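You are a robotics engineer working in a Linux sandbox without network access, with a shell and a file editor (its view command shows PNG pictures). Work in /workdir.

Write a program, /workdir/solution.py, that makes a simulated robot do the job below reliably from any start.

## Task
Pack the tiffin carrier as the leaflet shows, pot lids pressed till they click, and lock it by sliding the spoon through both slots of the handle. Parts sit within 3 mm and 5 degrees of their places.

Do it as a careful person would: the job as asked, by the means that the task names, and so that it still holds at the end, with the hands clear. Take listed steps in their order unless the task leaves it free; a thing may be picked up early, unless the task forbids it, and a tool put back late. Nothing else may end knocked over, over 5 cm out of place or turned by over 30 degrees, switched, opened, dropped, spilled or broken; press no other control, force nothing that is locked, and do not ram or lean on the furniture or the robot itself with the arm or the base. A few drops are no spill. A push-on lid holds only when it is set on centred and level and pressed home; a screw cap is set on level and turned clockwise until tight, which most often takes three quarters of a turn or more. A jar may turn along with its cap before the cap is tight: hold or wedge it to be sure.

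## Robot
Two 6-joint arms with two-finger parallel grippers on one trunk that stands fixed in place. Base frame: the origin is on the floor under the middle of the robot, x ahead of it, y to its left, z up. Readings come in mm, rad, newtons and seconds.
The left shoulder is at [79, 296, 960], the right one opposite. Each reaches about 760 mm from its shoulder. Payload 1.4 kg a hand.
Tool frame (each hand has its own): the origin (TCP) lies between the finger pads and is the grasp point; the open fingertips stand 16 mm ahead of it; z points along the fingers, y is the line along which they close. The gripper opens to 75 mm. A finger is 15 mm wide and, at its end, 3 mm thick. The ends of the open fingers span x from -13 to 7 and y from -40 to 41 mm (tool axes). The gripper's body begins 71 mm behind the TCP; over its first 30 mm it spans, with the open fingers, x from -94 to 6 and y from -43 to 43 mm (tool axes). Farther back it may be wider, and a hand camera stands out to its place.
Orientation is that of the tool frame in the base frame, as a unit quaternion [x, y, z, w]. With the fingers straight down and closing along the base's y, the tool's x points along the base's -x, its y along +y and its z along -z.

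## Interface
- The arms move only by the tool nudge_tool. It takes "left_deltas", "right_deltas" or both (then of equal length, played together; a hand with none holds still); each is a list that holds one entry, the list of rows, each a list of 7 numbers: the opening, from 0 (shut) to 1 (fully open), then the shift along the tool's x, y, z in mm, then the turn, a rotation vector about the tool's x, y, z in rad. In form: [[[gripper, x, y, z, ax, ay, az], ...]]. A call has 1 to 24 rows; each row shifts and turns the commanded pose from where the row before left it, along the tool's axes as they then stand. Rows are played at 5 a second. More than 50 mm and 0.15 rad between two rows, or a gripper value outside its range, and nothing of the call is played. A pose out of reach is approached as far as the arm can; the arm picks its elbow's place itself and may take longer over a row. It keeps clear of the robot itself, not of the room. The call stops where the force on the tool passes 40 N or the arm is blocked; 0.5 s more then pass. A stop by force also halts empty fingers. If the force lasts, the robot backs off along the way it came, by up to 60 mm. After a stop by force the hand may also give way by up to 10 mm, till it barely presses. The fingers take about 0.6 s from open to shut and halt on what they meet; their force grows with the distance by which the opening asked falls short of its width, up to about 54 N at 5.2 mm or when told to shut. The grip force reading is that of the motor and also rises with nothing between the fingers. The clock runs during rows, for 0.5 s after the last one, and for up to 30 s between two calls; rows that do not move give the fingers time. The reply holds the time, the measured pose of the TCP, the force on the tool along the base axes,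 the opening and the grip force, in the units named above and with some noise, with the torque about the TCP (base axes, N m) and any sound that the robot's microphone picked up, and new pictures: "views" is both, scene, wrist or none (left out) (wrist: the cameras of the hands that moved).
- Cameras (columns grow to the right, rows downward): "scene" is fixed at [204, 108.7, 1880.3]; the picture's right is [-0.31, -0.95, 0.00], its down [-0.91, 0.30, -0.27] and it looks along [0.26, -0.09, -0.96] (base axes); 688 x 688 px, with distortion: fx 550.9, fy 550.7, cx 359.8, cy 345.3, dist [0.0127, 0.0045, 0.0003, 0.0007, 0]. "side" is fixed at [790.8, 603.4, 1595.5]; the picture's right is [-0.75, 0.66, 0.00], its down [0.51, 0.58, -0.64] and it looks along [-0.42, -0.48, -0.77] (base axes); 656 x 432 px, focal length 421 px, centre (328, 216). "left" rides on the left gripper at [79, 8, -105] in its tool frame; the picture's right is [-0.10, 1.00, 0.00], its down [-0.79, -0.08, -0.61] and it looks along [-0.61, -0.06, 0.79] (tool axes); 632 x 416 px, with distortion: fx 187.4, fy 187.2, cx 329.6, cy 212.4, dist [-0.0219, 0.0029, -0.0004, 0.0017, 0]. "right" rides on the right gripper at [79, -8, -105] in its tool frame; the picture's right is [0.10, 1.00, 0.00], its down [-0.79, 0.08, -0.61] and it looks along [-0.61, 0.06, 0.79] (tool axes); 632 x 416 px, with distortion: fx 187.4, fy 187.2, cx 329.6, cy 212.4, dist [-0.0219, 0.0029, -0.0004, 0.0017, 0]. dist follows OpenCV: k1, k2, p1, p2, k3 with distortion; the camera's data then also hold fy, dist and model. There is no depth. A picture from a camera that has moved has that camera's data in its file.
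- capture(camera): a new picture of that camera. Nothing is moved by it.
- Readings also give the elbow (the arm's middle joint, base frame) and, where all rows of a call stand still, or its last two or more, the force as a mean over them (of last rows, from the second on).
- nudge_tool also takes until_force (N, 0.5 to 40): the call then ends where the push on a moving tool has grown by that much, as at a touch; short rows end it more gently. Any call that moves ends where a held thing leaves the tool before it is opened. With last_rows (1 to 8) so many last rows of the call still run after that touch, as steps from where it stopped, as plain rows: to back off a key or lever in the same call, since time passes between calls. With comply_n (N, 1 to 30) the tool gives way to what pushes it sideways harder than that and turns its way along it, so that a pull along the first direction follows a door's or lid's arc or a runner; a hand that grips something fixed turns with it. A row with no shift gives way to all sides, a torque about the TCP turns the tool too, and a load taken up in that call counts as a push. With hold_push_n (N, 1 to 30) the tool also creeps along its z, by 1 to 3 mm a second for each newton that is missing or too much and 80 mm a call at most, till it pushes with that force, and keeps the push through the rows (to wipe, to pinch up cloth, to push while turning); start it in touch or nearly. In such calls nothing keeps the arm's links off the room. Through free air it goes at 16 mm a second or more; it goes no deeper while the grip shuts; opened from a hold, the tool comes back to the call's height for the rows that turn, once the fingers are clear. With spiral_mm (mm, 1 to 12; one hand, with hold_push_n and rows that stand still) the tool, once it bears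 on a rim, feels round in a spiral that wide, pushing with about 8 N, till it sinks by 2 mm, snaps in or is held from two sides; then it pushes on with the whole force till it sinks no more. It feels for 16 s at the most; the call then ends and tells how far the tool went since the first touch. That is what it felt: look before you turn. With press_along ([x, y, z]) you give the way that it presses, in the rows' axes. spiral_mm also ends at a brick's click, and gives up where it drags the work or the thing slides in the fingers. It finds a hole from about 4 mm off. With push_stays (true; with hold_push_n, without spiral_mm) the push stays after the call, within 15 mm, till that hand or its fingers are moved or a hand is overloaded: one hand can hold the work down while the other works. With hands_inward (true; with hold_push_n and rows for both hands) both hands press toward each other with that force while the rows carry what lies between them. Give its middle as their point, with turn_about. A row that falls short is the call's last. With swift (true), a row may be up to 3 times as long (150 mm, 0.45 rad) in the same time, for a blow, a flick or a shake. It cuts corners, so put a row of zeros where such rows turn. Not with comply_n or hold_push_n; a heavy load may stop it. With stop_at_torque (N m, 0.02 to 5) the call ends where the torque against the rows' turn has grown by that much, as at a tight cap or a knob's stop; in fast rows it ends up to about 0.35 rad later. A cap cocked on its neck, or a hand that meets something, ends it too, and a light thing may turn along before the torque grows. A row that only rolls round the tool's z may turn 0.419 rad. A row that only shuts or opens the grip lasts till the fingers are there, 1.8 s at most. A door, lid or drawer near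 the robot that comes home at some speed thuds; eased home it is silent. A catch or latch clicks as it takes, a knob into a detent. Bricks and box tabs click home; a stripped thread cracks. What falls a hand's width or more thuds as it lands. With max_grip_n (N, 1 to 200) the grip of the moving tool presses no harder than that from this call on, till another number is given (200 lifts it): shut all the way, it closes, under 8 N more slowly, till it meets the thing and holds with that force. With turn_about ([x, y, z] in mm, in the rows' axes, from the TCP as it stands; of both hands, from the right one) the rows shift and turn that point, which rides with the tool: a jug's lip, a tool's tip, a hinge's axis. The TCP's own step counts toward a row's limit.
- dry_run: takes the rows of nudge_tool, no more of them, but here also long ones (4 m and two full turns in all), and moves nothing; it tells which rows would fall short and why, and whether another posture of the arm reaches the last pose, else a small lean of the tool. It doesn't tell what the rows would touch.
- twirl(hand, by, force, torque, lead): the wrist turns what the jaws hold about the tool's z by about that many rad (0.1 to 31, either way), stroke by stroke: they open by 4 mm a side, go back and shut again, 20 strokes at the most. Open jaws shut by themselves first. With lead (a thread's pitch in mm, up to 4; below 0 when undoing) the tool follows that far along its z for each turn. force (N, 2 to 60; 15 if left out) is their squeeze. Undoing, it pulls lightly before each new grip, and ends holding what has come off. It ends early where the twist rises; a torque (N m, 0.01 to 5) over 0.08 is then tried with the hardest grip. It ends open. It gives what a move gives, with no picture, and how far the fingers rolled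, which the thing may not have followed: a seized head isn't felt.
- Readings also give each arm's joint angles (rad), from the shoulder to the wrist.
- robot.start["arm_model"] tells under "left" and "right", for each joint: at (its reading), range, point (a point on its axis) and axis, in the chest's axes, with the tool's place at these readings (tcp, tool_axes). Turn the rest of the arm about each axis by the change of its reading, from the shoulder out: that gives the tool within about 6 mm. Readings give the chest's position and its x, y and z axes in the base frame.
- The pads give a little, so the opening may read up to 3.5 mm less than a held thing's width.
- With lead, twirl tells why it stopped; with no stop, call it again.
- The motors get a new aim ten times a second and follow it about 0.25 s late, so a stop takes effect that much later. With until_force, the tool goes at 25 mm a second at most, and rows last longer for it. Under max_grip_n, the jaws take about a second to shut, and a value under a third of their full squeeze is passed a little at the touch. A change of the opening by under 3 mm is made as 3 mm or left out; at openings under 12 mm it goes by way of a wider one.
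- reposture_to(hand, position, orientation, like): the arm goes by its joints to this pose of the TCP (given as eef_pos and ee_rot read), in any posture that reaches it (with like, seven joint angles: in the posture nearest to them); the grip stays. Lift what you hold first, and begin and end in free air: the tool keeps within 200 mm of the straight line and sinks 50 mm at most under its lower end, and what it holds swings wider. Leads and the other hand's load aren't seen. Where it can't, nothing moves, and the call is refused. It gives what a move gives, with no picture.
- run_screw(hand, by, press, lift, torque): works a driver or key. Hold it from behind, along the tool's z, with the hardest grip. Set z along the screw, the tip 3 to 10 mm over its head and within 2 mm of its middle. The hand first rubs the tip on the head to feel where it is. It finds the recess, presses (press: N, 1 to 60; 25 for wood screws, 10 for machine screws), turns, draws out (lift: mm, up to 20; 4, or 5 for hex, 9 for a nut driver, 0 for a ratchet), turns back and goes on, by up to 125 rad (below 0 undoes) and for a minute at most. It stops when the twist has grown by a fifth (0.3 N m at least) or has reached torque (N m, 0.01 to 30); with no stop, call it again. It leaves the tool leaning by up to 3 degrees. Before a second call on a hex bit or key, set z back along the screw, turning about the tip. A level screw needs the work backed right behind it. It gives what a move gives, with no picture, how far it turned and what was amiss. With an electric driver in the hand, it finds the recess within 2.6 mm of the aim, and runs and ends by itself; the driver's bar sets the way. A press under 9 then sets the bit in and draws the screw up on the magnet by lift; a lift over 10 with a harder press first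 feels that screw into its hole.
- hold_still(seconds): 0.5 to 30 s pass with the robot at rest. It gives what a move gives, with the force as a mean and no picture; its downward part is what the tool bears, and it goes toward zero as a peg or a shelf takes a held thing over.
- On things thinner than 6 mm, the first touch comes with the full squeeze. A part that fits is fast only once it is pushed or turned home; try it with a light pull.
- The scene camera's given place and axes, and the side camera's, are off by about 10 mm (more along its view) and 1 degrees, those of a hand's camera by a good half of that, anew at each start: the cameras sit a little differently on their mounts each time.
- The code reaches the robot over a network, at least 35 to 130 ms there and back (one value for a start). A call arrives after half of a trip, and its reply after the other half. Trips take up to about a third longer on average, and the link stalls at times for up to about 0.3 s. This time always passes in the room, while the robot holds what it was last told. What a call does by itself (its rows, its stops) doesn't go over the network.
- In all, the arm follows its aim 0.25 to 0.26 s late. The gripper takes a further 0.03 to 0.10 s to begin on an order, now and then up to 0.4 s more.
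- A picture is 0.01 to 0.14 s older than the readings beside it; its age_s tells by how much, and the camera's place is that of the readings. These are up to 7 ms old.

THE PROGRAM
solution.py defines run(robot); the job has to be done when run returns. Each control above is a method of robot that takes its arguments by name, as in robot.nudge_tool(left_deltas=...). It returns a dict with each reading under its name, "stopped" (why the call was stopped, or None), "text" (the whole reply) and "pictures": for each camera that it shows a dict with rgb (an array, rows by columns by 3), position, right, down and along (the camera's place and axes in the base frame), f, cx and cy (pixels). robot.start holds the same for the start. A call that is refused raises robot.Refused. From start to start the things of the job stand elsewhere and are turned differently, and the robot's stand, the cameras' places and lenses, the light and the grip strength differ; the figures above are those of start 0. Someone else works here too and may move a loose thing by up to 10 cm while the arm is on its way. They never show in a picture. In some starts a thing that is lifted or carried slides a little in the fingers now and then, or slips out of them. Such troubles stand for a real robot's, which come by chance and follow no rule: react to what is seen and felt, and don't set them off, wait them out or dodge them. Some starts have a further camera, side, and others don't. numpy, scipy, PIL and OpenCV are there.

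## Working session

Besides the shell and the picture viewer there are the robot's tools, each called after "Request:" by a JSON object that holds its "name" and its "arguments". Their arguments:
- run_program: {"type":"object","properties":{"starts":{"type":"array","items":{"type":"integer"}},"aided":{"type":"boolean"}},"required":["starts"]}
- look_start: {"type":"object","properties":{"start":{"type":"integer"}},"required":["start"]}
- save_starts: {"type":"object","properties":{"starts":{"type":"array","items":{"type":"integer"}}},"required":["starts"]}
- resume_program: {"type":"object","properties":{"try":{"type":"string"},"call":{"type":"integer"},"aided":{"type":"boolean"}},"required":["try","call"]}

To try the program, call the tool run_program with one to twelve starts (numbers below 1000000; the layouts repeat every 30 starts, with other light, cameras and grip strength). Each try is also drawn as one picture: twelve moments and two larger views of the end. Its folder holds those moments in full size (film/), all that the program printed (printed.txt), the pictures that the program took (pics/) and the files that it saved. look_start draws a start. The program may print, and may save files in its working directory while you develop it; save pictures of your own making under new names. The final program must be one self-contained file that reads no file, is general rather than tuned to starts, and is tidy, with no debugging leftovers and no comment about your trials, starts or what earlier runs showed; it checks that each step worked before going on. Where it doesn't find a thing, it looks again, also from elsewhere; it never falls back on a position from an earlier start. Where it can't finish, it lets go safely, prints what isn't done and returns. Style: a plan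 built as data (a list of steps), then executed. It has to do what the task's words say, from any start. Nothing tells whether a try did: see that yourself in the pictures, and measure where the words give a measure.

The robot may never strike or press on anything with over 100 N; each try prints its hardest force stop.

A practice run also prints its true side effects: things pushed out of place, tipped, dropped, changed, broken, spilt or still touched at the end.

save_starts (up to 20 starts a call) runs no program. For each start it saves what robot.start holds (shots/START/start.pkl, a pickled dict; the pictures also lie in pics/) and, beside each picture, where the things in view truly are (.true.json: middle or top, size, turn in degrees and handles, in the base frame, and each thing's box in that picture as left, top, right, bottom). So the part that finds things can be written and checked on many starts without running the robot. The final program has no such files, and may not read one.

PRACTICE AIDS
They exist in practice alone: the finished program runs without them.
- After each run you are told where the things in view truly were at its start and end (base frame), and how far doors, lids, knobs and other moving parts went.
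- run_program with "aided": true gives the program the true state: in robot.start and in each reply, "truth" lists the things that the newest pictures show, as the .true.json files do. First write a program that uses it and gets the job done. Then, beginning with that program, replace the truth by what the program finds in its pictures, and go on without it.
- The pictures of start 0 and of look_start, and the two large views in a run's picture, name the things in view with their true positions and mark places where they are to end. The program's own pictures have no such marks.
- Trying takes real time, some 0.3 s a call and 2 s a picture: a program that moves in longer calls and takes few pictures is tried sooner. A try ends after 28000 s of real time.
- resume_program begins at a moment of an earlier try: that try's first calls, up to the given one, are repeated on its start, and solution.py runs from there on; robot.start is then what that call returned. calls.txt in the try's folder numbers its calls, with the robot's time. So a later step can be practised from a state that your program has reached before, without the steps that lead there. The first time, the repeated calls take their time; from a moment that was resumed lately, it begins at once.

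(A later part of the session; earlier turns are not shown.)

```bash
cd /workdir && wc -l src/*.py && cat src/s9*.py
```

```text
  283 src/s1_geometry.py
  229 src/s2_parts.py
  130 src/s3_pictures.py
   88 src/s4_arms.py
  269 src/s5_belief.py
   75 src/s6_search.py
  306 src/s7_world.py
  121 src/s8_planning.py
  518 src/s9_job.py
 2019 total
# ---------------------------------------------------------------- how each part is handled

@dataclass
class Handling:
    """The tool's poses on a part to choose from, and the part's width between the pads.

    The fingers close in through the openings of `shut`, to the last one as far as `force` lets them, and the part may
    then lie `unsure` mm off. They are `spare` wider than the part as they come and `release` wider as they leave.
    Where they don't fit in beside it, they let it go from one of the `drops`, each a height and its cost. It keeps a
    share `skid` of the pads' slant as it falls; `slant` is what that slant costs, and `costs` are the grips' own. It
    sits right if it leans by less than `lean` degrees.
    """
    grips: np.ndarray
    width: float
    shut: tuple = (0,)
    force: float = 200.0
    unsure: float = 0.6
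    spare: float = 12.0
    release: float = 4.0
    drops: tuple = ((0, 0),)
    skid: float = 0.0
    slant: float = 0.0
    costs: tuple = (0,)
    lift: float = 55.0
    lean: float = 5.0


def grips(places, holds, rolls=(0,)):
    return np.array([place @ turn(X, roll) @ hold for place, hold, roll in product(places, holds, rolls)])


def both_ways(places):
    return [place @ way for place in places for way in HALF_TURNS]


ACROSS = turn(Z, 90)
TIN_RIMS = both_ways([way @ shift(0, 64, TIN_HEIGHT) for way in headings(10) if abs(way[1, 1]) < 0.9])
TIN = Handling(grips(TIN_RIMS, [pinch(20, pitch) for pitch in range(10, 61, 10)]), 3, spare=20, release=12, lean=2.6)
LADDOO = Handling(grips([shift(z=17.3)], [nip(3.5, 13.5, pitch) for pitch in range(0, 51, 5)], range(-10, 11, 5)),
                  37, shut=(34,), force=3, unsure=1.6, release=3, drops=((14, 0), (17, 1), (20, 2.5), (23, 6), (27, 11)))
BOWL = [shift(0, -88.2, 2.5) @ ACROSS]
SPOON_GRIPS = [grips(BOWL, [nip(x, z, pitch) for pitch in range(10, 51, 5)], (-10, 0, 10)) for x, z in ((-2, 6), (2, 12.5))]
HANDLING = {
    "frame": Handling(grips(both_ways([shift(0, 69, STRAP_TOP - 11)]), [nip(-2, 3, pitch) for pitch in range(10, 61, 10)]),
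                      2.8, spare=22, release=16, lift=12),
    "red tin": TIN, "green tin": TIN, "yellow tin": TIN, "orange laddoo": LADDOO, "white laddoo": LADDOO,
    "pot": Handling(grips([shift(z=35)], [pinch(10, pitch) for pitch in range(0, 56, 5)]),
                    40, shut=(37,), force=15, release=3, drops=((0, 0), (4, 2))),
    "pot lid": Handling(grips([shift(z=11)], [pinch(7, pitch) for pitch in range(0, 56, 5)]), 45.5, release=3),
    "divider": Handling(grips(both_ways([turn(Z, 45) @ shift(x, 0, 36) for x in range(24, 36, 2)]),
                              [pinch(16, pitch) for pitch in (20, 30, 40, 45, 50)]), 2.6, spare=20, release=10),
    "roll": Handling(grips([shift(0, y, 10.3) @ ACROSS for y in range(-12, 13, 6)],
                           [nip(2.5, 13, pitch) for pitch in range(0, 51, 5)], (-20, -10, -5, 0, 5, 10, 20)),
                     21, shut=(25.6, 19.55), force=1.5, spare=11, skid=0.8, slant=25,
                     drops=((0, 0), (4, 0.5), (8, 1), (12, 2), (16, 3), (21, 5), (26, 9))),
    "carrier lid": Handling(grips([shift(z=24)], [pinch(8, pitch) for pitch in range(10, 51, 5)]),
                            28.4, force=40, spare=16, release=10, lean=2.6),
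    "handle": Handling(grips([shift(z=70.3) @ ACROSS], [nip(-2, 6, pitch) for pitch in range(0, 51, 10)], range(-75, 76, 15)),
                       17, release=10),
    "spoon": Handling(np.concatenate(SPOON_GRIPS), 34, release=10, slant=120, costs=np.repeat((0, 5), len(SPOON_GRIPS[0]))),
}


# ---------------------------------------------------------------- the plan

@dataclass(eq=False)
class Step:
    """An action of the job on a part. Its place is given in the frame of its base, or in the world if it has none.

    The part comes by way of the `entry` offsets from that place, with a look at each. One that `clicks` is pressed home.
    """
    action: str
    name: str
    base: str = None
    place: np.ndarray = None
    entry: tuple = ()
    clicks: bool = False


def from_above(*heights):
    return tuple((0, 0, height) for height in heights + (0,))


def between_the_straps(height, *lower):
    return ((-80, 0, height),) + from_above(height, *lower)


PLAN = [
    Step("draw_near", "frame", entry=from_above(12)),
    Step("pack", "red tin", "frame", shift(z=FRAME_FLOOR), between_the_straps(172, 150, 12)),
    Step("clear_away", "handle", entry=from_above(55, 12)),
    *[Step("pack", "pot", "red tin", pose(seat[:3, 3]), from_above(65, 22, 8)) for seat in SEATS[::-1]],
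    *[Step("pack", "pot lid", "red tin", pose(seat[:3, 3] + 28 * Z), from_above(38, 22, 11), clicks=True) for seat in SEATS[::-1]],
    Step("lay_flat", "carrier lid", entry=from_above(55, 12)),
    Step("pack", "green tin", "frame", shift(z=FRAME_FLOOR + TIN_PITCH), between_the_straps(122, 100, 12)),
    Step("pack", "divider", "green tin", shift(z=TIN_FLOOR), from_above(65, 40, 12)),
    *[Step("pack", "orange laddoo", "green tin", shift(0, y, TIN_FLOOR), from_above(65, 35)) for y in (35, -35)],
    *[Step("pack", "white laddoo", "green tin", shift(x, 0, TIN_FLOOR), from_above(65, 35)) for x in (35, -35)],
    Step("pack", "yellow tin", "frame", shift(z=FRAME_FLOOR + 2 * TIN_PITCH), between_the_straps(72, 50, 12)),
    *[Step("pack", "roll", "yellow tin", shift(x, 0, TIN_FLOOR), from_above(65, 28)) for x in (34, 0, -34)],
    Step("pack", "carrier lid", "yellow tin", shift(z=TIN_PITCH), between_the_straps(14)),
    Step("pack", "handle", "frame", shift(z=169.5), from_above(60, 45, 28)),
    Step("pack", "spoon", "frame", shift(0, -16.3, 181.6), tuple((0, -y, 0) for y in (200, 184, 174, 160, 100, 50, 36, 20, 0))),
]


# ---------------------------------------------------------------- the job

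@dataclass
class Way:
    """Which arm takes which part from where with what grip. The turns are those that leave the part as it is."""
    cost: float
    arm: Arm
    part: Body
    origin: np.ndarray
    grip: np.ndarray
    put_turn: np.ndarray
    drop: float


class Job:
    """Carries out the steps of the plan."""

    ATTEMPTS = 5
    HOVER = 55.0
    GIVE = 8.0
    LEFT_BEHIND = 7.0
    EASY = 10.0
    WORTH_A_MOVE = 6.0

    def __init__(self, robot):
        self.world = World(robot)
        self.frame = self.world["frame"]
        self.lost, self.packed, self.homes, self.first_places = list(self.world.bodies), [], {}, {}
        self.way, self.trail = None, []
        self.random = np.random.default_rng(0)

    # -------- choosing

    def goal(self, step):
        """Where a step's part belongs. A base that is alike from both sides is taken as it faces the robot."""
        if step.base is None:
            return step.place
        base = self.world[step.base]
        return min(base.pose @ base.shape.turns, key=lambda frame: abs(yaw_of(frame))) @ step.place

    def candidates(self, step):
        """The parts that a step may use; one that lies amiss in the carrier comes first."""
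        parts = [body for body in self.world.bodies if body.name == step.name and body not in self.packed]
        return [part for part in parts if part.parent is not None] or parts

    def choose(self, step, whim=0.0, reserve=0.0):
        """The easiest way to do a step that keeps a reserve to the arm's limits.

        With some whim, a way that is nearly as easy may be taken.
        """
        world, handling, parts, ways = self.world, HANDLING[step.name], self.candidates(step), []
        turns, goal = parts[0].shape.turns, self.goal(step)
        offsets = np.array(step.entry, float) @ goal[:3, :3].T
        offsets = np.concatenate([between(pose(b), pose(a), 35, 1)[:, :3, 3] for a, b in zip(offsets, offsets[1:])])
        for arm in world.arms:
            picks = []
            for part in parts:
                tools = part.pose @ turns[:, None] @ handling.grips
                paths = [tools, drawn_back(tools, 25), drawn_back(tools, self.HOVER), moved(tools, handling.lift * Z)]
                picks.append(strain(arm, np.stack(paths, 2), handling.width + handling.spare, world.solids(), 4))
            for drop, drop_cost in handling.drops if np.isfinite(picks).any() else ():
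                tools = goal @ turns[:, None] @ handling.grips
                low = moved(tools, (drop - 4 * step.clicks) * Z)
                paths = [low, drawn_back(low, 30)] + [moved(tools, np.maximum(offset, (-np.inf, -np.inf, drop))) for offset in offsets]
                puts = strain(arm, np.stack(paths, 2), handling.width + handling.release, world.solids(parts[0]), 2, reserve)
                puts += (handling.slant + 0.8 * drop) * np.abs(tools[..., 2, 1]) + drop_cost
                puts += handling.costs + whim * self.random.random(puts.shape[1])
                for part, pick in zip(parts, picks):
                    k = np.argmin(pick.min(0) + puts.min(0))
                    ways.append(Way(pick[:, k].min() + puts[:, k].min(), arm, part, part.pose @ turns[pick[:, k].argmin()],
                                    handling.grips[k], turns[puts[:, k].argmin()], drop))
        way = min(ways, key=lambda way: way.cost, default=None)
        if way is None or not np.isfinite(way.cost):
            raise Setback(f"the {step.name} is out of reach")
        return way

    def rehearse(self, step, place, limit=np.inf):
        """By how much the later steps would be harder than easy if a step left its part at a place. Gives up at a limit."""
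        world, packed = self.world, list(self.packed)
        before = [(body, body.parent, body.local) for body in world.bodies]
        spare_place, world[step.name].local, total = self.spare_place(), place, 0.0
        for later in PLAN[PLAN.index(step) + 1:]:
            if later.action == "clear_away":
                world[later.name].local = spare_place
            elif later.action == "pack" and total < limit:
                try:
                    way = self.choose(later, reserve=2)
                    part, cost = way.part, way.cost
                except Setback:
                    part, cost = self.candidates(later)[0], 100.0
                total += max(0.0, cost - self.EASY)
                part.parent = world[later.base]
                part.local = inverse(part.parent.pose) @ self.goal(later)
                self.packed.append(part)
        for body, parent, local in before:
            body.parent, body.local = parent, local
        self.packed = packed
        return total

    def spare_place(self):
        """The place on the table that the first tin leaves free."""
        tin = self.world["red tin"]
        return pose(self.homes.get(tin, tin.pose)[:3, 3])

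    # -------- moving and looking

    def travel(self, arm, goal):
        """Moves by a clear way: briskly where there is room, else in corrected steps after a look at the load."""
        corners, held = [], arm.load and arm.load.local
        for corner, clear in route(arm, goal, self.world.solids(arm.load)):
            if clear > (18 if arm.load else 12):
                corners.append(corner)
                continue
            if corners:
                arm.go(corners)
                corners = []
                self.watch(arm, *[arm.load] * bool(arm.load))
                if arm.load and max(apart(held, arm.load.local)) > 10:
                    raise Setback(f"the {arm.load.name} has slid in the fingers")
            if not arm.creep(corner, 3, leg=40 + 8 * max(clear, 0)):
                raise Setback(f"something is in the way of the {arm.side} hand")
        if corners:
            arm.go(corners)

    def park(self, arm):
        if apart(arm.pose, arm.parking())[0] > 60:
            self.travel(arm, arm.parking())

    def watch(self, arm, *bodies):
        """Looks closely at things, any of which may have shifted a little.

        Where one fits badly, it tries whether that thing or the hand lies farther off. Other things that have plainly
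        left their places are noted as lost. Returns the picture.
        """
        world, belief, picture = self.world, self.world.belief, self.world.take_picture(arm)
        before, outcomes = belief.snapshot(), []

        def suppose(suspects, factor, sway=0):
            belief.restore(before)
            belief.loosen(arm.hand, sway * np.diag(arm.PLAY))
            for body in {*bodies, *suspects}:
                body.may_have_moved(factor if body in suspects else 1)
            world.sight(picture, arm)
            if factor + sway > 3:
                for body in suspects:
                    body.may_have_moved(2)
                world.sight(picture, arm)
            outcomes.append((sum(body.seen * body.support for body in world.bodies) - 4 * factor - 2 * sway, belief.snapshot()))
            belief.restore(max(outcomes, key=lambda outcome: outcome[0])[1])

        def missing():
            return [body for body in world.bodies if body.is_missing() and body not in (*bodies, *self.lost)]

        def gone(least):
            return [body for body in bodies if body.parent is None and world.fit(body) < least
                    or body is arm.load and body.seen > 120 and body.support < least - 0.06]

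        suppose([], 1)
        suspects = [body for body in bodies if world.fit(body) < 0.3] + missing()
        if suspects:
            suppose(suspects, 3)
        suspects = gone(0.24)
        if suspects:
            suppose(suspects, 8)
            suppose(suspects, 1, sway=10)
        suspects = gone(0.24 if outcomes[0][0] < max(outcome[0] for outcome in outcomes) else 0.2)
        if suspects:
            belief.restore(before)
            raise Setback(f"the {suspects[0].name} is not where it was", suspects)
        self.lost += missing()
        picture.pose = arm.camera.pose
        return picture

    def around(self, step):
        """The things that a step's part goes into."""
        return [body for body in self.world.bodies if step.base and self.world[step.base].rides_on(body)]

    # -------- taking and putting

    def take(self, way, step):
        arm, part, handling = way.arm, way.part, HANDLING[step.name]
        leans = tilt_of(way.origin) > 3
        part.settle(part.parent, way.origin, doubt(2, 2, 2, 2) if leans or part.parent else doubt(2, 0.3, 0.3, 2))
        self.travel(arm, drawn_back(part.pose @ way.grip, self.HOVER))
        arm.open_to(handling.width + handling.spare)
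        self.watch(arm, part)
        if self.lost:
            raise Setback(f"the {self.lost[0].name} has been moved")
        self.trail = [drawn_back(part.pose @ way.grip, self.HOVER)]
        if apart(arm.pose, self.trail[0])[0] > 4:
            arm.creep(self.trail[0], 2.5)
            self.watch(arm, part)
        if not arm.creep(part.pose @ way.grip, 1.2, leg=30, give=self.GIVE):
            raise Setback(f"the fingers came down on the {part.name}", [part])
        if not any(arm.grip(handling.shut, handling.force) and arm.holds(handling.width) for _ in range(4)):
            raise Setback(f"the fingers missed the {part.name}", [part])
        if part.parent is None:
            self.homes[part], exits = part.pose, [handling.lift * Z]
        else:
            exits = np.array(step.entry[-2::-1]) @ self.goal(step)[:3, :3].T
        off_centre = (inverse(arm.pose) @ part.pose @ way.grip)[1, 3]
        part.settle(arm.hand, moved(part.pose, -off_centre * arm.pose[:3, 1]), doubt(handling.unsure, handling.unsure, 1, 1))
        arm.load, arm.sounds, arm.passed, self.trail = part, [], [], []
        for target in [moved(arm.pose, offset) for offset in exits]:
            arm.creep(target, 6, leg=60)
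        picture = self.watch(arm, part)
        if handling is TIN and self.world.find_heading(part, [picture], margin=80):
            self.watch(arm, part)

    def holding_at(self, way, step, offset):
        """The tool's pose when it holds the part at an offset from its place.

        A push-on lid is aimed a little short, since the soft wrist yields forward when it bears on the rim.
        """
        if apart(way.part.local, inverse(way.grip))[1] > (5 if step.clicks else 12):
            raise Setback(f"the {step.name} has turned in the fingers")
        offset = np.maximum(offset, (-np.inf, -np.inf, way.drop))
        tool = self.goal(step) @ pose(offset) @ way.put_turn @ inverse(way.part.local)
        skid = HANDLING[step.name].skid * way.drop * np.clip(tool[2, 1], -0.17, 0.17) * tool[:3, 1]
        return moved(tool, (skid + 1.3 * step.clicks * tool[:3, 2]) * [-1, -1, 0])

    def advance(self, way, step, start, end):
        """Brings the held part from one offset to the next.

        Where it catches, and stops the hand or pushes its base along, it tries again a little aside.
        """
        arm, is_last = way.arm, not any(end)
        forward = self.goal(step)[:3, :3] @ unit(np.subtract(end, start))
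        across = (X, Y) if start[1] == end[1] else (X, Z)
        self.trail.append(arm.pose)
        for aside in [0 * X] + [size * axis for axis in across[::-1] for size in (1.5, -1.5)]:
            if aside.any():
                arm.creep(self.trail[-1], 3)
                self.watch(arm, way.part, *self.around(step))
                arm.creep(self.holding_at(way, step, start + aside), 1.0)
            if not arm.creep(self.holding_at(way, step, end + aside), 1.5 if is_last and not way.drop else 1.0, give=self.GIVE):
                continue
            if not is_last:
                self.watch(arm, way.part, *self.around(step))
                if arm.miss(self.holding_at(way, step, end))[:3] @ forward < self.LEFT_BEHIND:
                    return
            elif not step.clicks or arm.press_down():
                return
        raise Setback(f"the {step.name} does not go in")

    def release(self, way, base):
        arm, part, handling = way.arm, way.part, HANDLING[way.part.name]
        if base is None or way.drop:
            floor = shift(z=TABLE_HEIGHT) if base is None else base.pose @ shift(z=TIN_FLOOR)
            above = inverse(floor) @ part.pose
            part.settle(base, floor @ shift(*above[:2, 3]) @ turn(Z, yaw_of(above)), doubt(2, 0.3, 0.3, 2))
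        else:
            part.settle(base, part.pose, doubt(1.5, 1.5, 1.5, 1.5))
        arm.load, self.trail = None, []
        arm.open_to(max(handling.width, arm.gap + 1) + handling.release)
        arm.creep(drawn_back(arm.pose, 30), 6)

    def put(self, way, step):
        arm, part = way.arm, way.part
        self.travel(arm, self.holding_at(way, step, step.entry[0]))
        part.may_have_moved(2)
        self.watch(arm, part, *self.around(step))
        if arm.error(self.holding_at(way, step, step.entry[0])) > 2.5:
            arm.creep(self.holding_at(way, step, step.entry[0]), 2)
        for start, end in zip(step.entry, step.entry[1:]):
            self.advance(way, step, start, end)
        self.release(way, step.base and self.world[step.base])
        self.watch(arm, part, *self.around(step))

    def move(self, step, whim):
        """Takes a part to its place and leaves it there."""
        self.way = way = self.choose(step, whim)
        for arm in self.world.arms:
            if arm is not way.arm:
                self.park(arm)
        self.take(way, step)
        self.put(way, step)

    def misfit(self, part, step):
        """How many mm a part is off its place, and by how many degrees it leans and is turned."""
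        misses = [to_vector(inverse(self.goal(step) @ way) @ part.pose) * part.shape.shown for way in part.shape.turns]
        miss = min(misses, key=lambda miss: np.linalg.norm(miss[3:]))
        return np.linalg.norm(miss[:3] * [1, 1, 0.7]), np.degrees(np.hypot(*miss[3:5])), np.degrees(abs(miss[5]))

    # -------- the actions

    def is_vacant(self, place, body):
        """Whether a tin could stand at a place if the body were away."""
        disc = carry(place, np.r_[ring(70, 8, 36), ring(35, 8)])
        return all(solid.distance(disc).min() > 12 for solid in self.world.solids(body))

    def move_if_easier(self, step, places, whim):
        """Moves a part to the best of some places if the later steps are then clearly easier."""
        part = self.world[step.name]
        best, least = None, self.rehearse(step, part.pose) - self.WORTH_A_MOVE
        for place in places:
            if least > (0 if best is None else 3) and self.is_vacant(place, part):
                total = self.rehearse(step, place, least)
                best, least = (place, total) if total < least else (best, least)
        if best is not None:
            self.move(replace(step, place=best), whim)

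    def draw_near(self, step, whim):
        """Brings the empty frame better within reach, by less than 5 cm from where it was found."""
        home = min(self.first_places[self.frame] @ HALF_TURNS, key=lambda frame: abs(yaw_of(frame)))
        shifts = [np.maximum(41 * turn(Z, angle)[:3, 0], (-35, -41, 0)) for angle in (180, 200, 160, 215, 145, 232, 250, 110)]
        self.move_if_easier(step, [moved(home, offset) @ turn(Z, -16) for offset in shifts], whim)

    def clear_away(self, step, whim):
        """Takes the handle from in front of the frame if it would hinder the hands there."""
        self.move_if_easier(step, [self.spare_place()], whim)

    def lay_flat(self, step, whim):
        """A lid that leans on a tin is laid down beside it, so that it doesn't fall when the tin is lifted."""
        lid = self.world[step.name]
        if tilt_of(lid.pose) > 5:
            downhill, below = unit(lid.pose[:3, 2] * [1, 1, 0]), pose((*lid.pose[:2, 3], TABLE_HEIGHT))
            places = [moved(below, far * turn(Z, angle)[:3, :3] @ downhill) for far in (35, 50) for angle in (0, 30, -30, 60, -60)]
            place = next((place for place in places if self.is_vacant(place, lid)), self.spare_place())
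            self.move(replace(step, place=place), whim)

    def pack(self, step, whim):
        self.move(step, whim)
        distance, lean, twist = self.misfit(self.way.part, step)
        if (distance > 4 or lean > HANDLING[step.name].lean or twist > 5) and not (self.way.drop or step.clicks):
            raise Setback(f"the {step.name} is {distance:.1f} mm and {max(lean, twist):.1f} degrees off its place")
        self.packed.append(self.way.part)

    # -------- after a setback

    def free_hand(self):
        """Takes the working hand back out the way it came, and puts back what it still holds."""
        way, trail, self.way, self.trail = self.way, self.trail, None, []
        if way is None:
            return
        arm, part, handling = way.arm, way.part, HANDLING[way.part.name]
        if arm.load and not arm.holds(handling.width):
            part.settle(None, shift(), np.zeros(6))
            arm.load = None
            self.lost.append(part)
        if not arm.load and arm.opening < handling.width:
            arm.open_to(handling.width + handling.release)
        for target in trail[::-1]:
            arm.creep(target, 3)
        if arm.load:
            self.way = way
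            self.put_back(way)
            self.way = None

    def put_back(self, way):
        """Sets the held part down at its home: level if the arm can, else with the hand as it took it."""
        arm, part, lift = way.arm, way.part, HANDLING[way.part.name].lift * Z
        tools = self.homes[part] @ part.shape.turns @ np.array([inverse(part.local), way.grip])[:, None]
        costs = strain(arm, np.stack([tools, moved(tools, lift)], 2), arm.gap + 8, self.world.solids(part), 4) + [[0], [3]]
        tool = tools.reshape(-1, 4, 4)[costs.argmin()]
        self.travel(arm, moved(tool, lift))
        arm.creep(tool, 2, leg=15, give=self.GIVE)
        self.release(replace(way, drop=0), None)
        self.lost.append(part)

    def find_lost(self):
        """Looks for the lost things. A spoon that has left its stand is sought anew, lower down."""
        world, spoon = self.world, self.world["spoon"]
        for arm in world.arms:
            self.park(arm)
        world.survey([body for body in world.bodies if body in self.lost and body.parent is None])
        self.first_places = self.first_places or {body: body.pose for body in world.bodies}
        if spoon in self.lost and spoon.shape is SPOON_ON_STAND and apart(spoon.pose, self.first_places[spoon])[0] > 12:
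            spoon.own_shape = SPOON_ON_TABLE
            world.survey([spoon])
        self.lost = []

    def do(self, step):
        """Does one step, and begins it anew after a setback."""
        for attempt in range(self.ATTEMPTS):
            try:
                self.free_hand()
                if self.lost:
                    self.find_lost()
                getattr(self, step.action)(step, whim=2.0 * attempt)
                self.way = None
                return True
            except Setback as setback:
                print(f"{step.name}: {setback}")
                self.lost += setback.lost
        return False

    def set_down(self):
        """Lowers what a hand could not put back till it rests on something, and lets go of it."""
        for arm in self.world.arms:
            if arm.load:
                arm.creep(moved(arm.pose, (TABLE_HEIGHT - arm.load.pose[2, 3]) * Z), 2, leg=15, give=self.GIVE)
                arm.load = None
                arm.open_to(arm.gap + 12)
                arm.creep(drawn_back(arm.pose, 30), 6)

    def finish(self):
        """Lets go of whatever is held and takes the hands away."""
        for action in self.free_hand, self.set_down, *[partial(self.park, arm) for arm in self.world.arms]:
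            try:
                action()
            except Setback as setback:
                print(setback)


def run(robot):
    job, steps = Job(robot), list(PLAN)
    while steps and job.do(steps[0]):
        steps.pop(0)
    job.finish()
    left = [step.name for step in steps if step.action == "pack"]
    print("Not done: " + ", ".join(left) if left else "The carrier is packed and locked.")
```

```bash
cd /workdir && cat src/s8*.py && cat src/s7*.py
```

```text
# ---------------------------------------------------------------- planning

AMPLE = 30.0


def clearance(arm, tools, gap, solids, load=None):
    """For a stack of the tool's poses, how far the arm and its load stay from solids and from the table."""
    own = gripper_balls(gap) if load is None else np.r_[gripper_balls(gap), load]
    wrist = arm.linkage.balls(tools)
    points = np.concatenate([carry(tools, own[:, :3]), wrist[..., :3]], 1).reshape(-1, 3).astype(np.float32)
    radii = np.tile(np.r_[own[:, 3], wrist[0, :, 3]], len(tools)).astype(np.float32)
    x, y, z = np.ascontiguousarray(points.T)
    least = np.minimum(2 * (z - radii - TABLE_HEIGHT) + 2, AMPLE)
    lowest = (z - radii).min()
    for solid in solids:
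        centre, half = solid.bounds
        if centre[2] + half[2] + AMPLE < lowest:
            continue
        near = np.flatnonzero(np.abs(y - np.float32(centre[1])) - radii < half[1] + AMPLE)
        for column, k in (z, 2), (x, 0):
            near = near[np.abs(column[near] - centre[k]) - radii[near] < half[k] + AMPLE]
        if len(near):
            least[near] = np.minimum(least[near], solid.distance(points[near]) - radii[near])
    return least.reshape(len(tools), -1).min(1)


def drawn_back(tools, distance):
    """The tool, moved up as steeply as it can while its pads slide along what lies between them."""
    across = tools[..., :3, 1]
    return moved(tools, distance * unit(Z - across * across[..., 2:]))


def strain(arm, paths, gap, solids, wanted, reserve=0.0):
    """How near each path, a row of the tool's poses, comes to the arm's limits, to obstacles and to a level view."""
    flat = paths.reshape((-1,) + paths.shape[-3:])
    room = np.full(len(flat), -1.0)
    likely = np.flatnonzero(arm.linkage.room(flat[:, 0]) > -25)
    room[likely] = arm.room(flat[likely]).min(1) - reserve
    cost, reached = np.full(len(flat), np.inf), np.flatnonzero(room > 1.5)
    if len(reached):
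        clear = clearance(arm, flat[reached].reshape(-1, 4, 4), gap, solids).reshape(len(reached), -1).min(1)
        slope = flat[reached, 0, 2, :3] @ unit(arm.camera.local[:3, 3])
        cost[reached] = 10 * np.exp(-room[reached] / 4) + 10 * np.exp(-np.maximum(clear, -4) / wanted) + 4 * np.exp(-10 * slope)
    return cost.reshape(paths.shape[:-3])


def waypoints(arm, goal, count):
    """Poses through which a way may lead, and which of them the hand has passed before.

    The others lie beside each end, on arcs about the shoulder, and at random between the ends.
    """
    start, shoulder = arm.pose, pose(arm.linkage.base)
    random, nodes = np.random.default_rng(count), [start, goal]
    for frame in arm.passed[:-40:-1]:
        if all(sum(apart(frame, node)) > 8 for node in nodes):
            nodes.append(frame)
    known = len(nodes)
    sweep = np.diff([np.degrees(np.arctan2(*(end - shoulder)[1::-1, 3])) for end in (start, goal)])[0]
    for (end, sign), part in product(((start, 1), (goal, -1)), (1 / 3, 2 / 3, 1)):
        nodes.append(shoulder @ turn(Z, sign * part * sweep) @ inverse(shoulder) @ end)
    for end in start, goal:
        backward = unit(-end[:3, 2] * [1, 1, 0] + 0.3 * end[:3, 0] * [1, 1, 0])
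        nodes += [moved(end, way * far + Z * up)
                  for way, far in ((X, 0), *product((-X, backward), (50, 110, 180))) for up in (0, 40, 100)][1:]
    for end in [start, goal] * count:
        place = start[:3, 3] + random.random() * (goal - start)[:3, 3] + random.uniform((-180, -60, 0), (20, 60, 130))
        axes = turn(Z, random.uniform(-100, 100)) @ end if arm.load else pointing(*random.uniform((-60, 10), (60, 40)))
        nodes.append(pose(place, axes[:3, :3]))
        step = random.random() * random.uniform((-170, -80, -10, -50), (20, 80, 90, 50))
        nodes.append(pose(end[:3, 3] + step[:3], (turn(Z, step[3]) @ end)[:3, :3]))
    return np.array(nodes), np.arange(len(nodes)) < known


def cheapest_legs(costs):
    """The cost and the legs of the cheapest path from node 0 to node 1."""
    total, previous = dijkstra(costs, indices=0, return_predecessors=True)
    legs = [(previous[1], 1)]
    while legs[0][0] > 0:
        legs.insert(0, (previous[legs[0][0]], legs[0][0]))
    return total[1], legs


def route(arm, goal, solids):
    """The corners of a clear way to a goal, each with the least clearance on the way to it. A load stays level.

    Legs are checked only as the cheapest path comes to use them; those that pass where one was blocked are tried later.
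    """
    load = arm.load and np.concatenate([solid.placed(arm.load.local).balls() for solid in arm.load.shape.solids])
    for count in 25, 60, 100:
        nodes, known = waypoints(arm, goal, count)
        clear = clearance(arm, nodes, arm.gap, solids, load)
        least = min(4, clear[0] - 1, clear[1] - 1)
        room = arm.room(nodes)
        nodes, tightest = nodes[known | (clear > least + 3) & (room > 3)], min(0.5, room[0] - 0.5)
        spans = nodes[None, :, :3, 3] - nodes[:, None, :3, 3]
        cosine = (np.einsum("aij,bij->ab", nodes[:, :3, :3], nodes[:, :3, :3]) - 1) / 2
        costs = np.linalg.norm(spans, axis=-1) + 60 * np.arccos(np.clip(cosine, -1, 1)) + 50
        suspect, margins, best, lowest = np.zeros_like(costs), np.full_like(costs, np.nan), None, np.inf
        for turn_number in range(8 * count):
            total, legs = cheapest_legs(costs + suspect * np.isnan(margins))
            if total >= 0.97 * lowest or best and turn_number > 80:
                break
            for a, b in [leg for leg in legs[::-1] if np.isnan(margins[leg])]:
                steps = between(nodes[a], nodes[b], 12, 4)
                room = arm.room(steps)
                clear = clearance(arm, steps, arm.gap, solids, load) if room.min() > tightest else room - 99
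                margins[a, b] = clear.min()
                costs[a, b] += (150 * np.exp(-clear / 5) + 0.4 * (AMPLE - clear)).sum() if clear.min() > least else np.inf
                if clear.min() < 12:
                    spot = steps[clear.argmin(), :3, 3] - nodes[:, None, :3, 3]
                    along = np.clip(dot(spot, spans) / (dot(spans, spans) + 1), 0, 1)
                    suspect += 40 * (np.linalg.norm(along[..., None] * spans - spot, axis=-1) < 35)
                if clear.min() <= least:
                    break
            if sum(costs[leg] for leg in legs) < lowest:
                best, lowest = [(nodes[b], margins[a, b]) for a, b in legs], sum(costs[leg] for leg in legs)
        if best:
            return best
    raise Setback(f"the {arm.side} arm finds no clear way")


# ---------------------------------------------------------------- the arms

class Setback(Exception):
    """A step did not go as planned. `lost` are the things that are not where they were taken to be."""

    def __init__(self, reason, lost=()):
        super().__init__(reason)
        self.lost = list(lost)


class Arm:
    """Moves one hand to true poses, making up for the arm's known errors and for its friction."""

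    WIDEST, NEAR = 75.0, 3.5
    PLAY = doubt(0.6, 0.6, 0.15, 0.15)
    MOUNT = np.r_[3.3, 3.3, 8, np.radians([0.37] * 3)]

    def __init__(self, robot, belief, side):
        start = robot.start
        self.robot, self.belief, self.side, self.sign = robot, belief, side, 1 if side == "left" else -1
        self.linkage = Linkage(start["arm_model"][side], np.array(start["chest position"]))
        self.command, self.bias = self.reading_in(start), np.zeros(6)
        self.flange = Flange(belief, self.linkage, self.command)
        self.hand = Node(belief, self.flange, np.eye(4), self.PLAY)
        mount = inverse(self.command) @ Picture(start["pictures"][side]).pose
        self.camera = Node(belief, self.hand, mount, self.MOUNT)
        self.fingers = Body(belief, "fingers", Shape(), self.hand)
        self.gap, self.opening = start[side + "_finger_gap"], self.WIDEST
        self.force, self.squeeze, self.load, self.sounds, self.passed = np.zeros(3), 0.0, None, [], []

    @property
    def pose(self):
        return self.hand.pose

    def reading_in(self, reply):
        return pose(reply[self.side + "_eef_pos"], Rotation.from_quat(reply[self.side + "_ee_rot"]).as_matrix())

    def read(self, reply):
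        reading = self.reading_in(reply)
        distance, angle = apart(self.flange.reading, reading)
        keep = np.exp(-distance / 150 - angle / 30)
        self.hand.local = from_vector(keep * to_vector(self.hand.local))
        self.belief.loosen(self.hand, np.diag(self.PLAY) * np.sqrt(1 - keep ** 2), keep)
        self.flange.read(reading)
        self.gap, self.squeeze = reply[self.side + "_finger_gap"], reply[self.side + "_finger_force"]
        self.force = np.array(reply[self.side + "_wrist_force"], float)
        if reply.get("heard"):
            self.sounds.append(str(reply["heard"]))

    def room(self, targets):
        """How many degrees true poses of the tool leave to the arm's limits."""
        return self.linkage.room(targets @ inverse(self.flange.offset(self.linkage.error_modes(targets))))

    def aim(self, target):
        """The command that brings the tool to a true pose."""
        reading = self.flange.reading_for(target @ inverse(self.hand.local))
        return moved(reading, self.bias[:3]) @ from_vector(np.r_[0, 0, 0, self.bias[3:]])

    def miss(self, target):
        """What the tool lacks to a true pose: a shift in the world's axes and a turn in its own."""
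        return np.r_[target[:3, 3] - self.pose[:3, 3], to_vector(inverse(self.pose) @ target)[3:]]

    def play(self, commands, **options):
        """Runs through commanded poses. A stop by the robot is a setback."""
        for first in range(0, len(commands), 24):
            poses = [self.command, *commands[first:first + 24]]
            rows = [[self.opening / self.WIDEST, *to_vector(inverse(a) @ b).tolist()] for a, b in zip(poses, poses[1:])]
            reply = self.robot.nudge_tool(**{self.side + "_deltas": [rows]}, **options)
            self.command = poses[-1]
            self.read(reply)
            short = [key for key in reply if "out of reach" in key]
            if reply["stopped"] or short:
                self.command = self.flange.reading
                raise Setback(f"the {self.side} arm was stopped: {reply['stopped'] or short[0]}")

    def slide(self, command):
        self.play(between(self.command, command, 14, 4))

    def go(self, corners):
        """Moves through free air along straight lines, with a rest at each corner."""
        commands, start, step = [], self.pose, 32 if self.load else 45
        for corner in corners:
            for target in between(start, corner, step, step / 5.6):
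                previous = commands[-1] if commands else self.command
                commands += list(between(previous, self.aim(target), 49, 8.4))
            commands, start = commands + commands[-1:], corner
        self.passed += corners
        self.play(commands[:-1])
        self.bias += 0.5 * self.miss(corners[-1])

    def error(self, target, way=0 * Z):
        """How far the fingers and their load are from a pose; a miss along the way counts half."""
        points = np.r_[ring(25, 0), carry(self.load.local, self.load.shape.points[::8])] if self.load else ring(25, 0)
        misses = carry(target, points) - carry(self.pose, points)
        return np.sqrt(np.mean(dot(misses, misses) - 0.75 * (misses @ way) ** 2))

    def is_blocked(self, way):
        return (self.command - self.flange.reading)[:3, 3] @ way > 4 and -self.force @ way > 7

    def creep(self, target, tolerance, leg=50, give=np.inf):
        """Moves straight to a pose and corrects what friction leaves. Tells whether it got there.

        It eases off where the force rises, or where something holds the hand back by more than `give`.
        """
        way = unit(self.miss(target)[:3]) * (np.linalg.norm(self.miss(target)[:3]) > 3)
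        points, bias = list(between(self.pose, target, leg, 20)), self.bias.copy()
        self.passed.append(target)
        for k, point in enumerate(points + [target] * 3):
            self.slide(self.aim(point))
            if self.is_blocked(way) or np.linalg.norm((self.bias - bias + self.miss(point))[:3]) > give:
                error, self.bias = self.error(target), bias
                self.slide(self.aim(self.pose))
                return error < self.NEAR
            self.bias += 0.7 * self.miss(point)
            if k >= len(points) - 1 and self.error(target, way) < tolerance:
                return True
        return self.error(target) < self.NEAR

    def press_down(self):
        """Presses straight down, harder each time till something clicks, and eases off. Tells whether it clicked."""
        def clicked():
            return any(word in sound for sound in self.sounds for word in ("snap", "click"))

        start = self.command
        for force in range(0, 36, 5):
            if clicked() or self.force[2] > 28:
                break
            self.slide(self.linkage.exerting(moved(start, -5 * Z), -force * Z))
        self.slide(start)
        return clicked()

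    def open_to(self, gap):
        self.opening = float(min(gap, self.WIDEST))
        self.play([self.command], max_grip_n=200)

    def grip(self, openings, force):
        """Shuts the fingers through some openings, to the last as far as a force lets them. Tells whether that ran through."""
        for opening in openings[:-1]:
            self.open_to(opening)
        self.opening = openings[-1]
        try:
            self.play([self.command] * 2, max_grip_n=force)
        except Setback:
            return False
        return True

    def holds(self, width):
        return self.squeeze > 0.7 and self.gap > 0.5 and abs(self.gap - width + 1) < 4

    def hulls(self):
        """The convex pieces of the gripper that its camera sees."""
        pieces = [cuts[k:k + 2].reshape(-1, 3) for cuts in finger_cuts(self.gap) for k in range(len(cuts) - 1)]
        return [carry(self.pose, corners) for corners in pieces + [PALM, MOTOR]]

    def viewpoint(self, place, farthest):
        """A pose above all things from which the camera sees a place on the table."""
        way = (place - self.linkage.base)[:2]
        distance = np.clip(np.linalg.norm(way) - 80, 220, farthest)
        heading = np.degrees(np.arctan2(way[1], way[0]))
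        return pose((*(self.linkage.base[:2] + distance * unit(way)), TABLE_HEIGHT + 250)) @ pointing(heading, distance / 10 - 20)

    def parking(self):
        return self.viewpoint(self.linkage.base + [80, 200 * self.sign, 0], 220)


# ---------------------------------------------------------------- the table and what stands on it

TABLE_HEIGHT = 759.0
WITHIN_REACH = (200, -660), (780, 660)

SPOON_ON_STAND, SPOON_ON_TABLE = spoon_shape(shift(z=15.7)), spoon_shape(shift(z=2) @ turn(X, -1.2))

# The things, in the order in which they are sought, and how many there are of each.
THINGS = [("leaflet", leaflet_shape(), 1), ("pot lid", pot_lid_shape(), 3), ("spoon", SPOON_ON_STAND, 1),
          ("carrier lid", lid_shape(), 1), ("red tin", tin_shape("red"), 1), ("green tin", tin_shape("green"), 1),
          ("yellow tin", tin_shape("yellow"), 1), ("frame", frame_shape(), 1),
          ("pot", pot_shape(), 3), ("white laddoo", laddoo_shape("white"), 2), ("roll", roll_shape(), 3),
          ("orange laddoo", laddoo_shape("orange"), 2), ("handle", handle_shape(), 1), ("divider", divider_shape(), 1)]


class World:
    """All that the program knows of the things, the hands and the cameras."""

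    def __init__(self, robot):
        self.robot, self.belief = robot, Belief()
        self.arms = [Arm(robot, self.belief, side) for side in ("left", "right")]
        self.bodies = [Body(self.belief, name, shape) for name, shape, count in THINGS for _ in range(count)]
        self.scene = Node(self.belief, None, Picture(robot.start["pictures"]["scene"]).pose,
                          np.r_[10, 10, 20, np.radians([1, 1, 1])])

    def __getitem__(self, name):
        return next(body for body in self.bodies if body.name == name)

    def solids(self, without=None):
        return [solid for body in self.bodies if not body.rides_on(without) for solid in body.solids()]

    def fit(self, body):
        """How well the last picture showed a body, with what rides on it, where it is taken to be."""
        riders = [other for other in self.bodies if other.rides_on(body)]
        return sum(other.seen * other.support for other in riders) / max(sum(other.seen for other in riders), 40)

    def take_picture(self, arm=None):
        name = arm.side if arm else "scene"
        picture = Picture(self.robot.capture(camera=name)["pictures"][name])
        picture.pose = (arm.camera if arm else self.scene).pose
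        picture.block_out(arm.hulls() if arm else [])
        return picture

    def sight(self, picture, arm=None):
        """Corrects all estimates by a picture of an arm's camera, or of the scene camera."""
        if arm is None:
            return Sighting(self.belief, picture, self.scene, self.bodies).run([self.bodies])
        arm.fingers.own_shape = gripper_shape(arm.gap, arm.sign)
        standing = [body for body in self.bodies if body is not arm.load]
        return Sighting(self.belief, picture, arm.camera, self.bodies, arm.fingers).run([[arm.fingers], standing])

    def look(self, arm):
        picture = self.take_picture(arm)
        self.sight(picture, arm)
        return picture

    def locate(self, sought, pictures):
        """Puts things where the pictures show them best on the table, clear of all the others."""
        search = Search(pictures, *WITHIN_REACH, TABLE_HEIGHT)
        known = [body for body in self.bodies if body not in sought and body.parent is None]

        def is_free(places):
            solids = [solid for other in self.bodies if any(map(other.rides_on, known)) for solid in other.solids()]
            raised = places + 10 * Z
            free = np.any([p.shows(raised) & ~hidden_by(solids, p.pose[:3, 3], raised) for p in pictures], axis=0)
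            for other in known:
                local = carry(inverse(other.pose), places)
                free &= np.hypot(local[:, 0], local[:, 1]) > other.shape.radius + body.shape.radius
                free &= (local[:, 0] < 100) | (other.name != "leaflet")
            return free

        for body in sorted(sought, key=self.bodies.index):
            frame = search.best(body.shape, is_free)
            if frame is None:
                raise Setback(f"the {body.name} is nowhere to be seen", sought)
            body.settle(None, frame, doubt(4, 0.3, 0.3, 4) if tilt_of(frame) < 3 else doubt(4, 4, 6, 0))
            known.append(body)

    def tell_tins_apart(self, tins, pictures):
        """The tins differ in the colour of their bands."""
        solids = self.solids()

        def votes(colour, tin):
            spots = carry(tin.pose, TIN_BAND)
            return sum(picture.likeness(colour, picture.project(spots))
                       @ (picture.shows(spots) & ~hidden_by(solids, picture.pose[:3, 3], spots)) for picture in pictures)

        order = max(permutations(tins), key=lambda order: sum(votes(a.name.split()[0], b) for a, b in zip(tins, order)))
        for tin, frame in zip(tins, [tin.pose for tin in order]):
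            tin.local = frame

    def find_heading(self, body, pictures, margin):
        """Turns a nearly round body to where its lugs, rings or straps show better by a margin. Tells whether it did."""
        def fit(frame, picture):
            eye = carry(inverse(frame), picture.pose[:3, 3])
            points, spans = body.shape.points[body.shape.plain:], body.shape.spans[body.shape.plain:]
            shown = picture.shows(carry(frame, points)) & ~hidden_by(body.shape.solids, eye, points)
            pixels, ahead = (picture.project(carry(frame, p[shown])) for p in (points, points + spans))
            tangents = ahead - pixels
            return picture.edge_score(pixels, tangents[:, ::-1] * [1, -1], 1) @ np.minimum(np.linalg.norm(tangents, axis=1), 4)

        turns = headings(1.5, 42 if body.in_hand else 360 / len(body.shape.turns))
        fits = np.array([sum(fit(body.pose @ way, picture) for picture in pictures) for way in turns])
        turned, askew = turns[:, 0, 0] < 0.998, np.abs(turns[:, 0, 1]) > 0.06
        best = np.argmax(fits - 0.15 * askew * np.abs(fits) - margin * turned)
        if turned[best]:
            body.settle(body.parent, body.pose @ turns[best], doubt(2, 0.3, 0.3, 2))
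        return turned[best]

    def glance(self, arm, place, farthest):
        """A parked hand goes out to look at a place, and comes back."""
        arm.go([arm.viewpoint(place, farthest)])
        picture = self.look(arm)
        arm.go([arm.parking()])
        return picture

    def survey(self, sought):
        """With the arms parked, finds things in the scene's picture and has the hands' cameras bear that out."""
        pictures, doubtful = [self.take_picture()], sought
        laden = {body.parent for body in self.bodies}
        for farthest in (300, 470, 400, 470, 350) if sought else ():
            for body in laden.intersection(doubtful):
                body.loosen(doubt(15 if farthest == 300 else 45, 0.3, 0.3, 10))
            self.locate([body for body in doubtful if body not in laden], pictures)
            self.sight(pictures[0])
            for arm in self.arms:
                own = [body.pose[:3, 3] for body in doubtful if arm.sign * body.pose[1, 3] >= 0]
                if own:
                    pictures.append(self.glance(arm, np.mean(own, 0) if farthest == 300 else own[0], farthest))
                    doubtful = [body for body in doubtful if not body.shows_well()]
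            if not doubtful:
                break
        for body in laden.intersection(doubtful):
            if self.fit(body) < 0.22:
                raise Setback(f"the {body.name} is nowhere to be seen", sought)
        self.tell_tins_apart([body for body in sought if body.name.endswith("tin")], pictures)
        for body in sought:
            if body.name.endswith(("tin", "frame")) and body not in laden:
                self.find_heading(body, pictures, margin=15)
```

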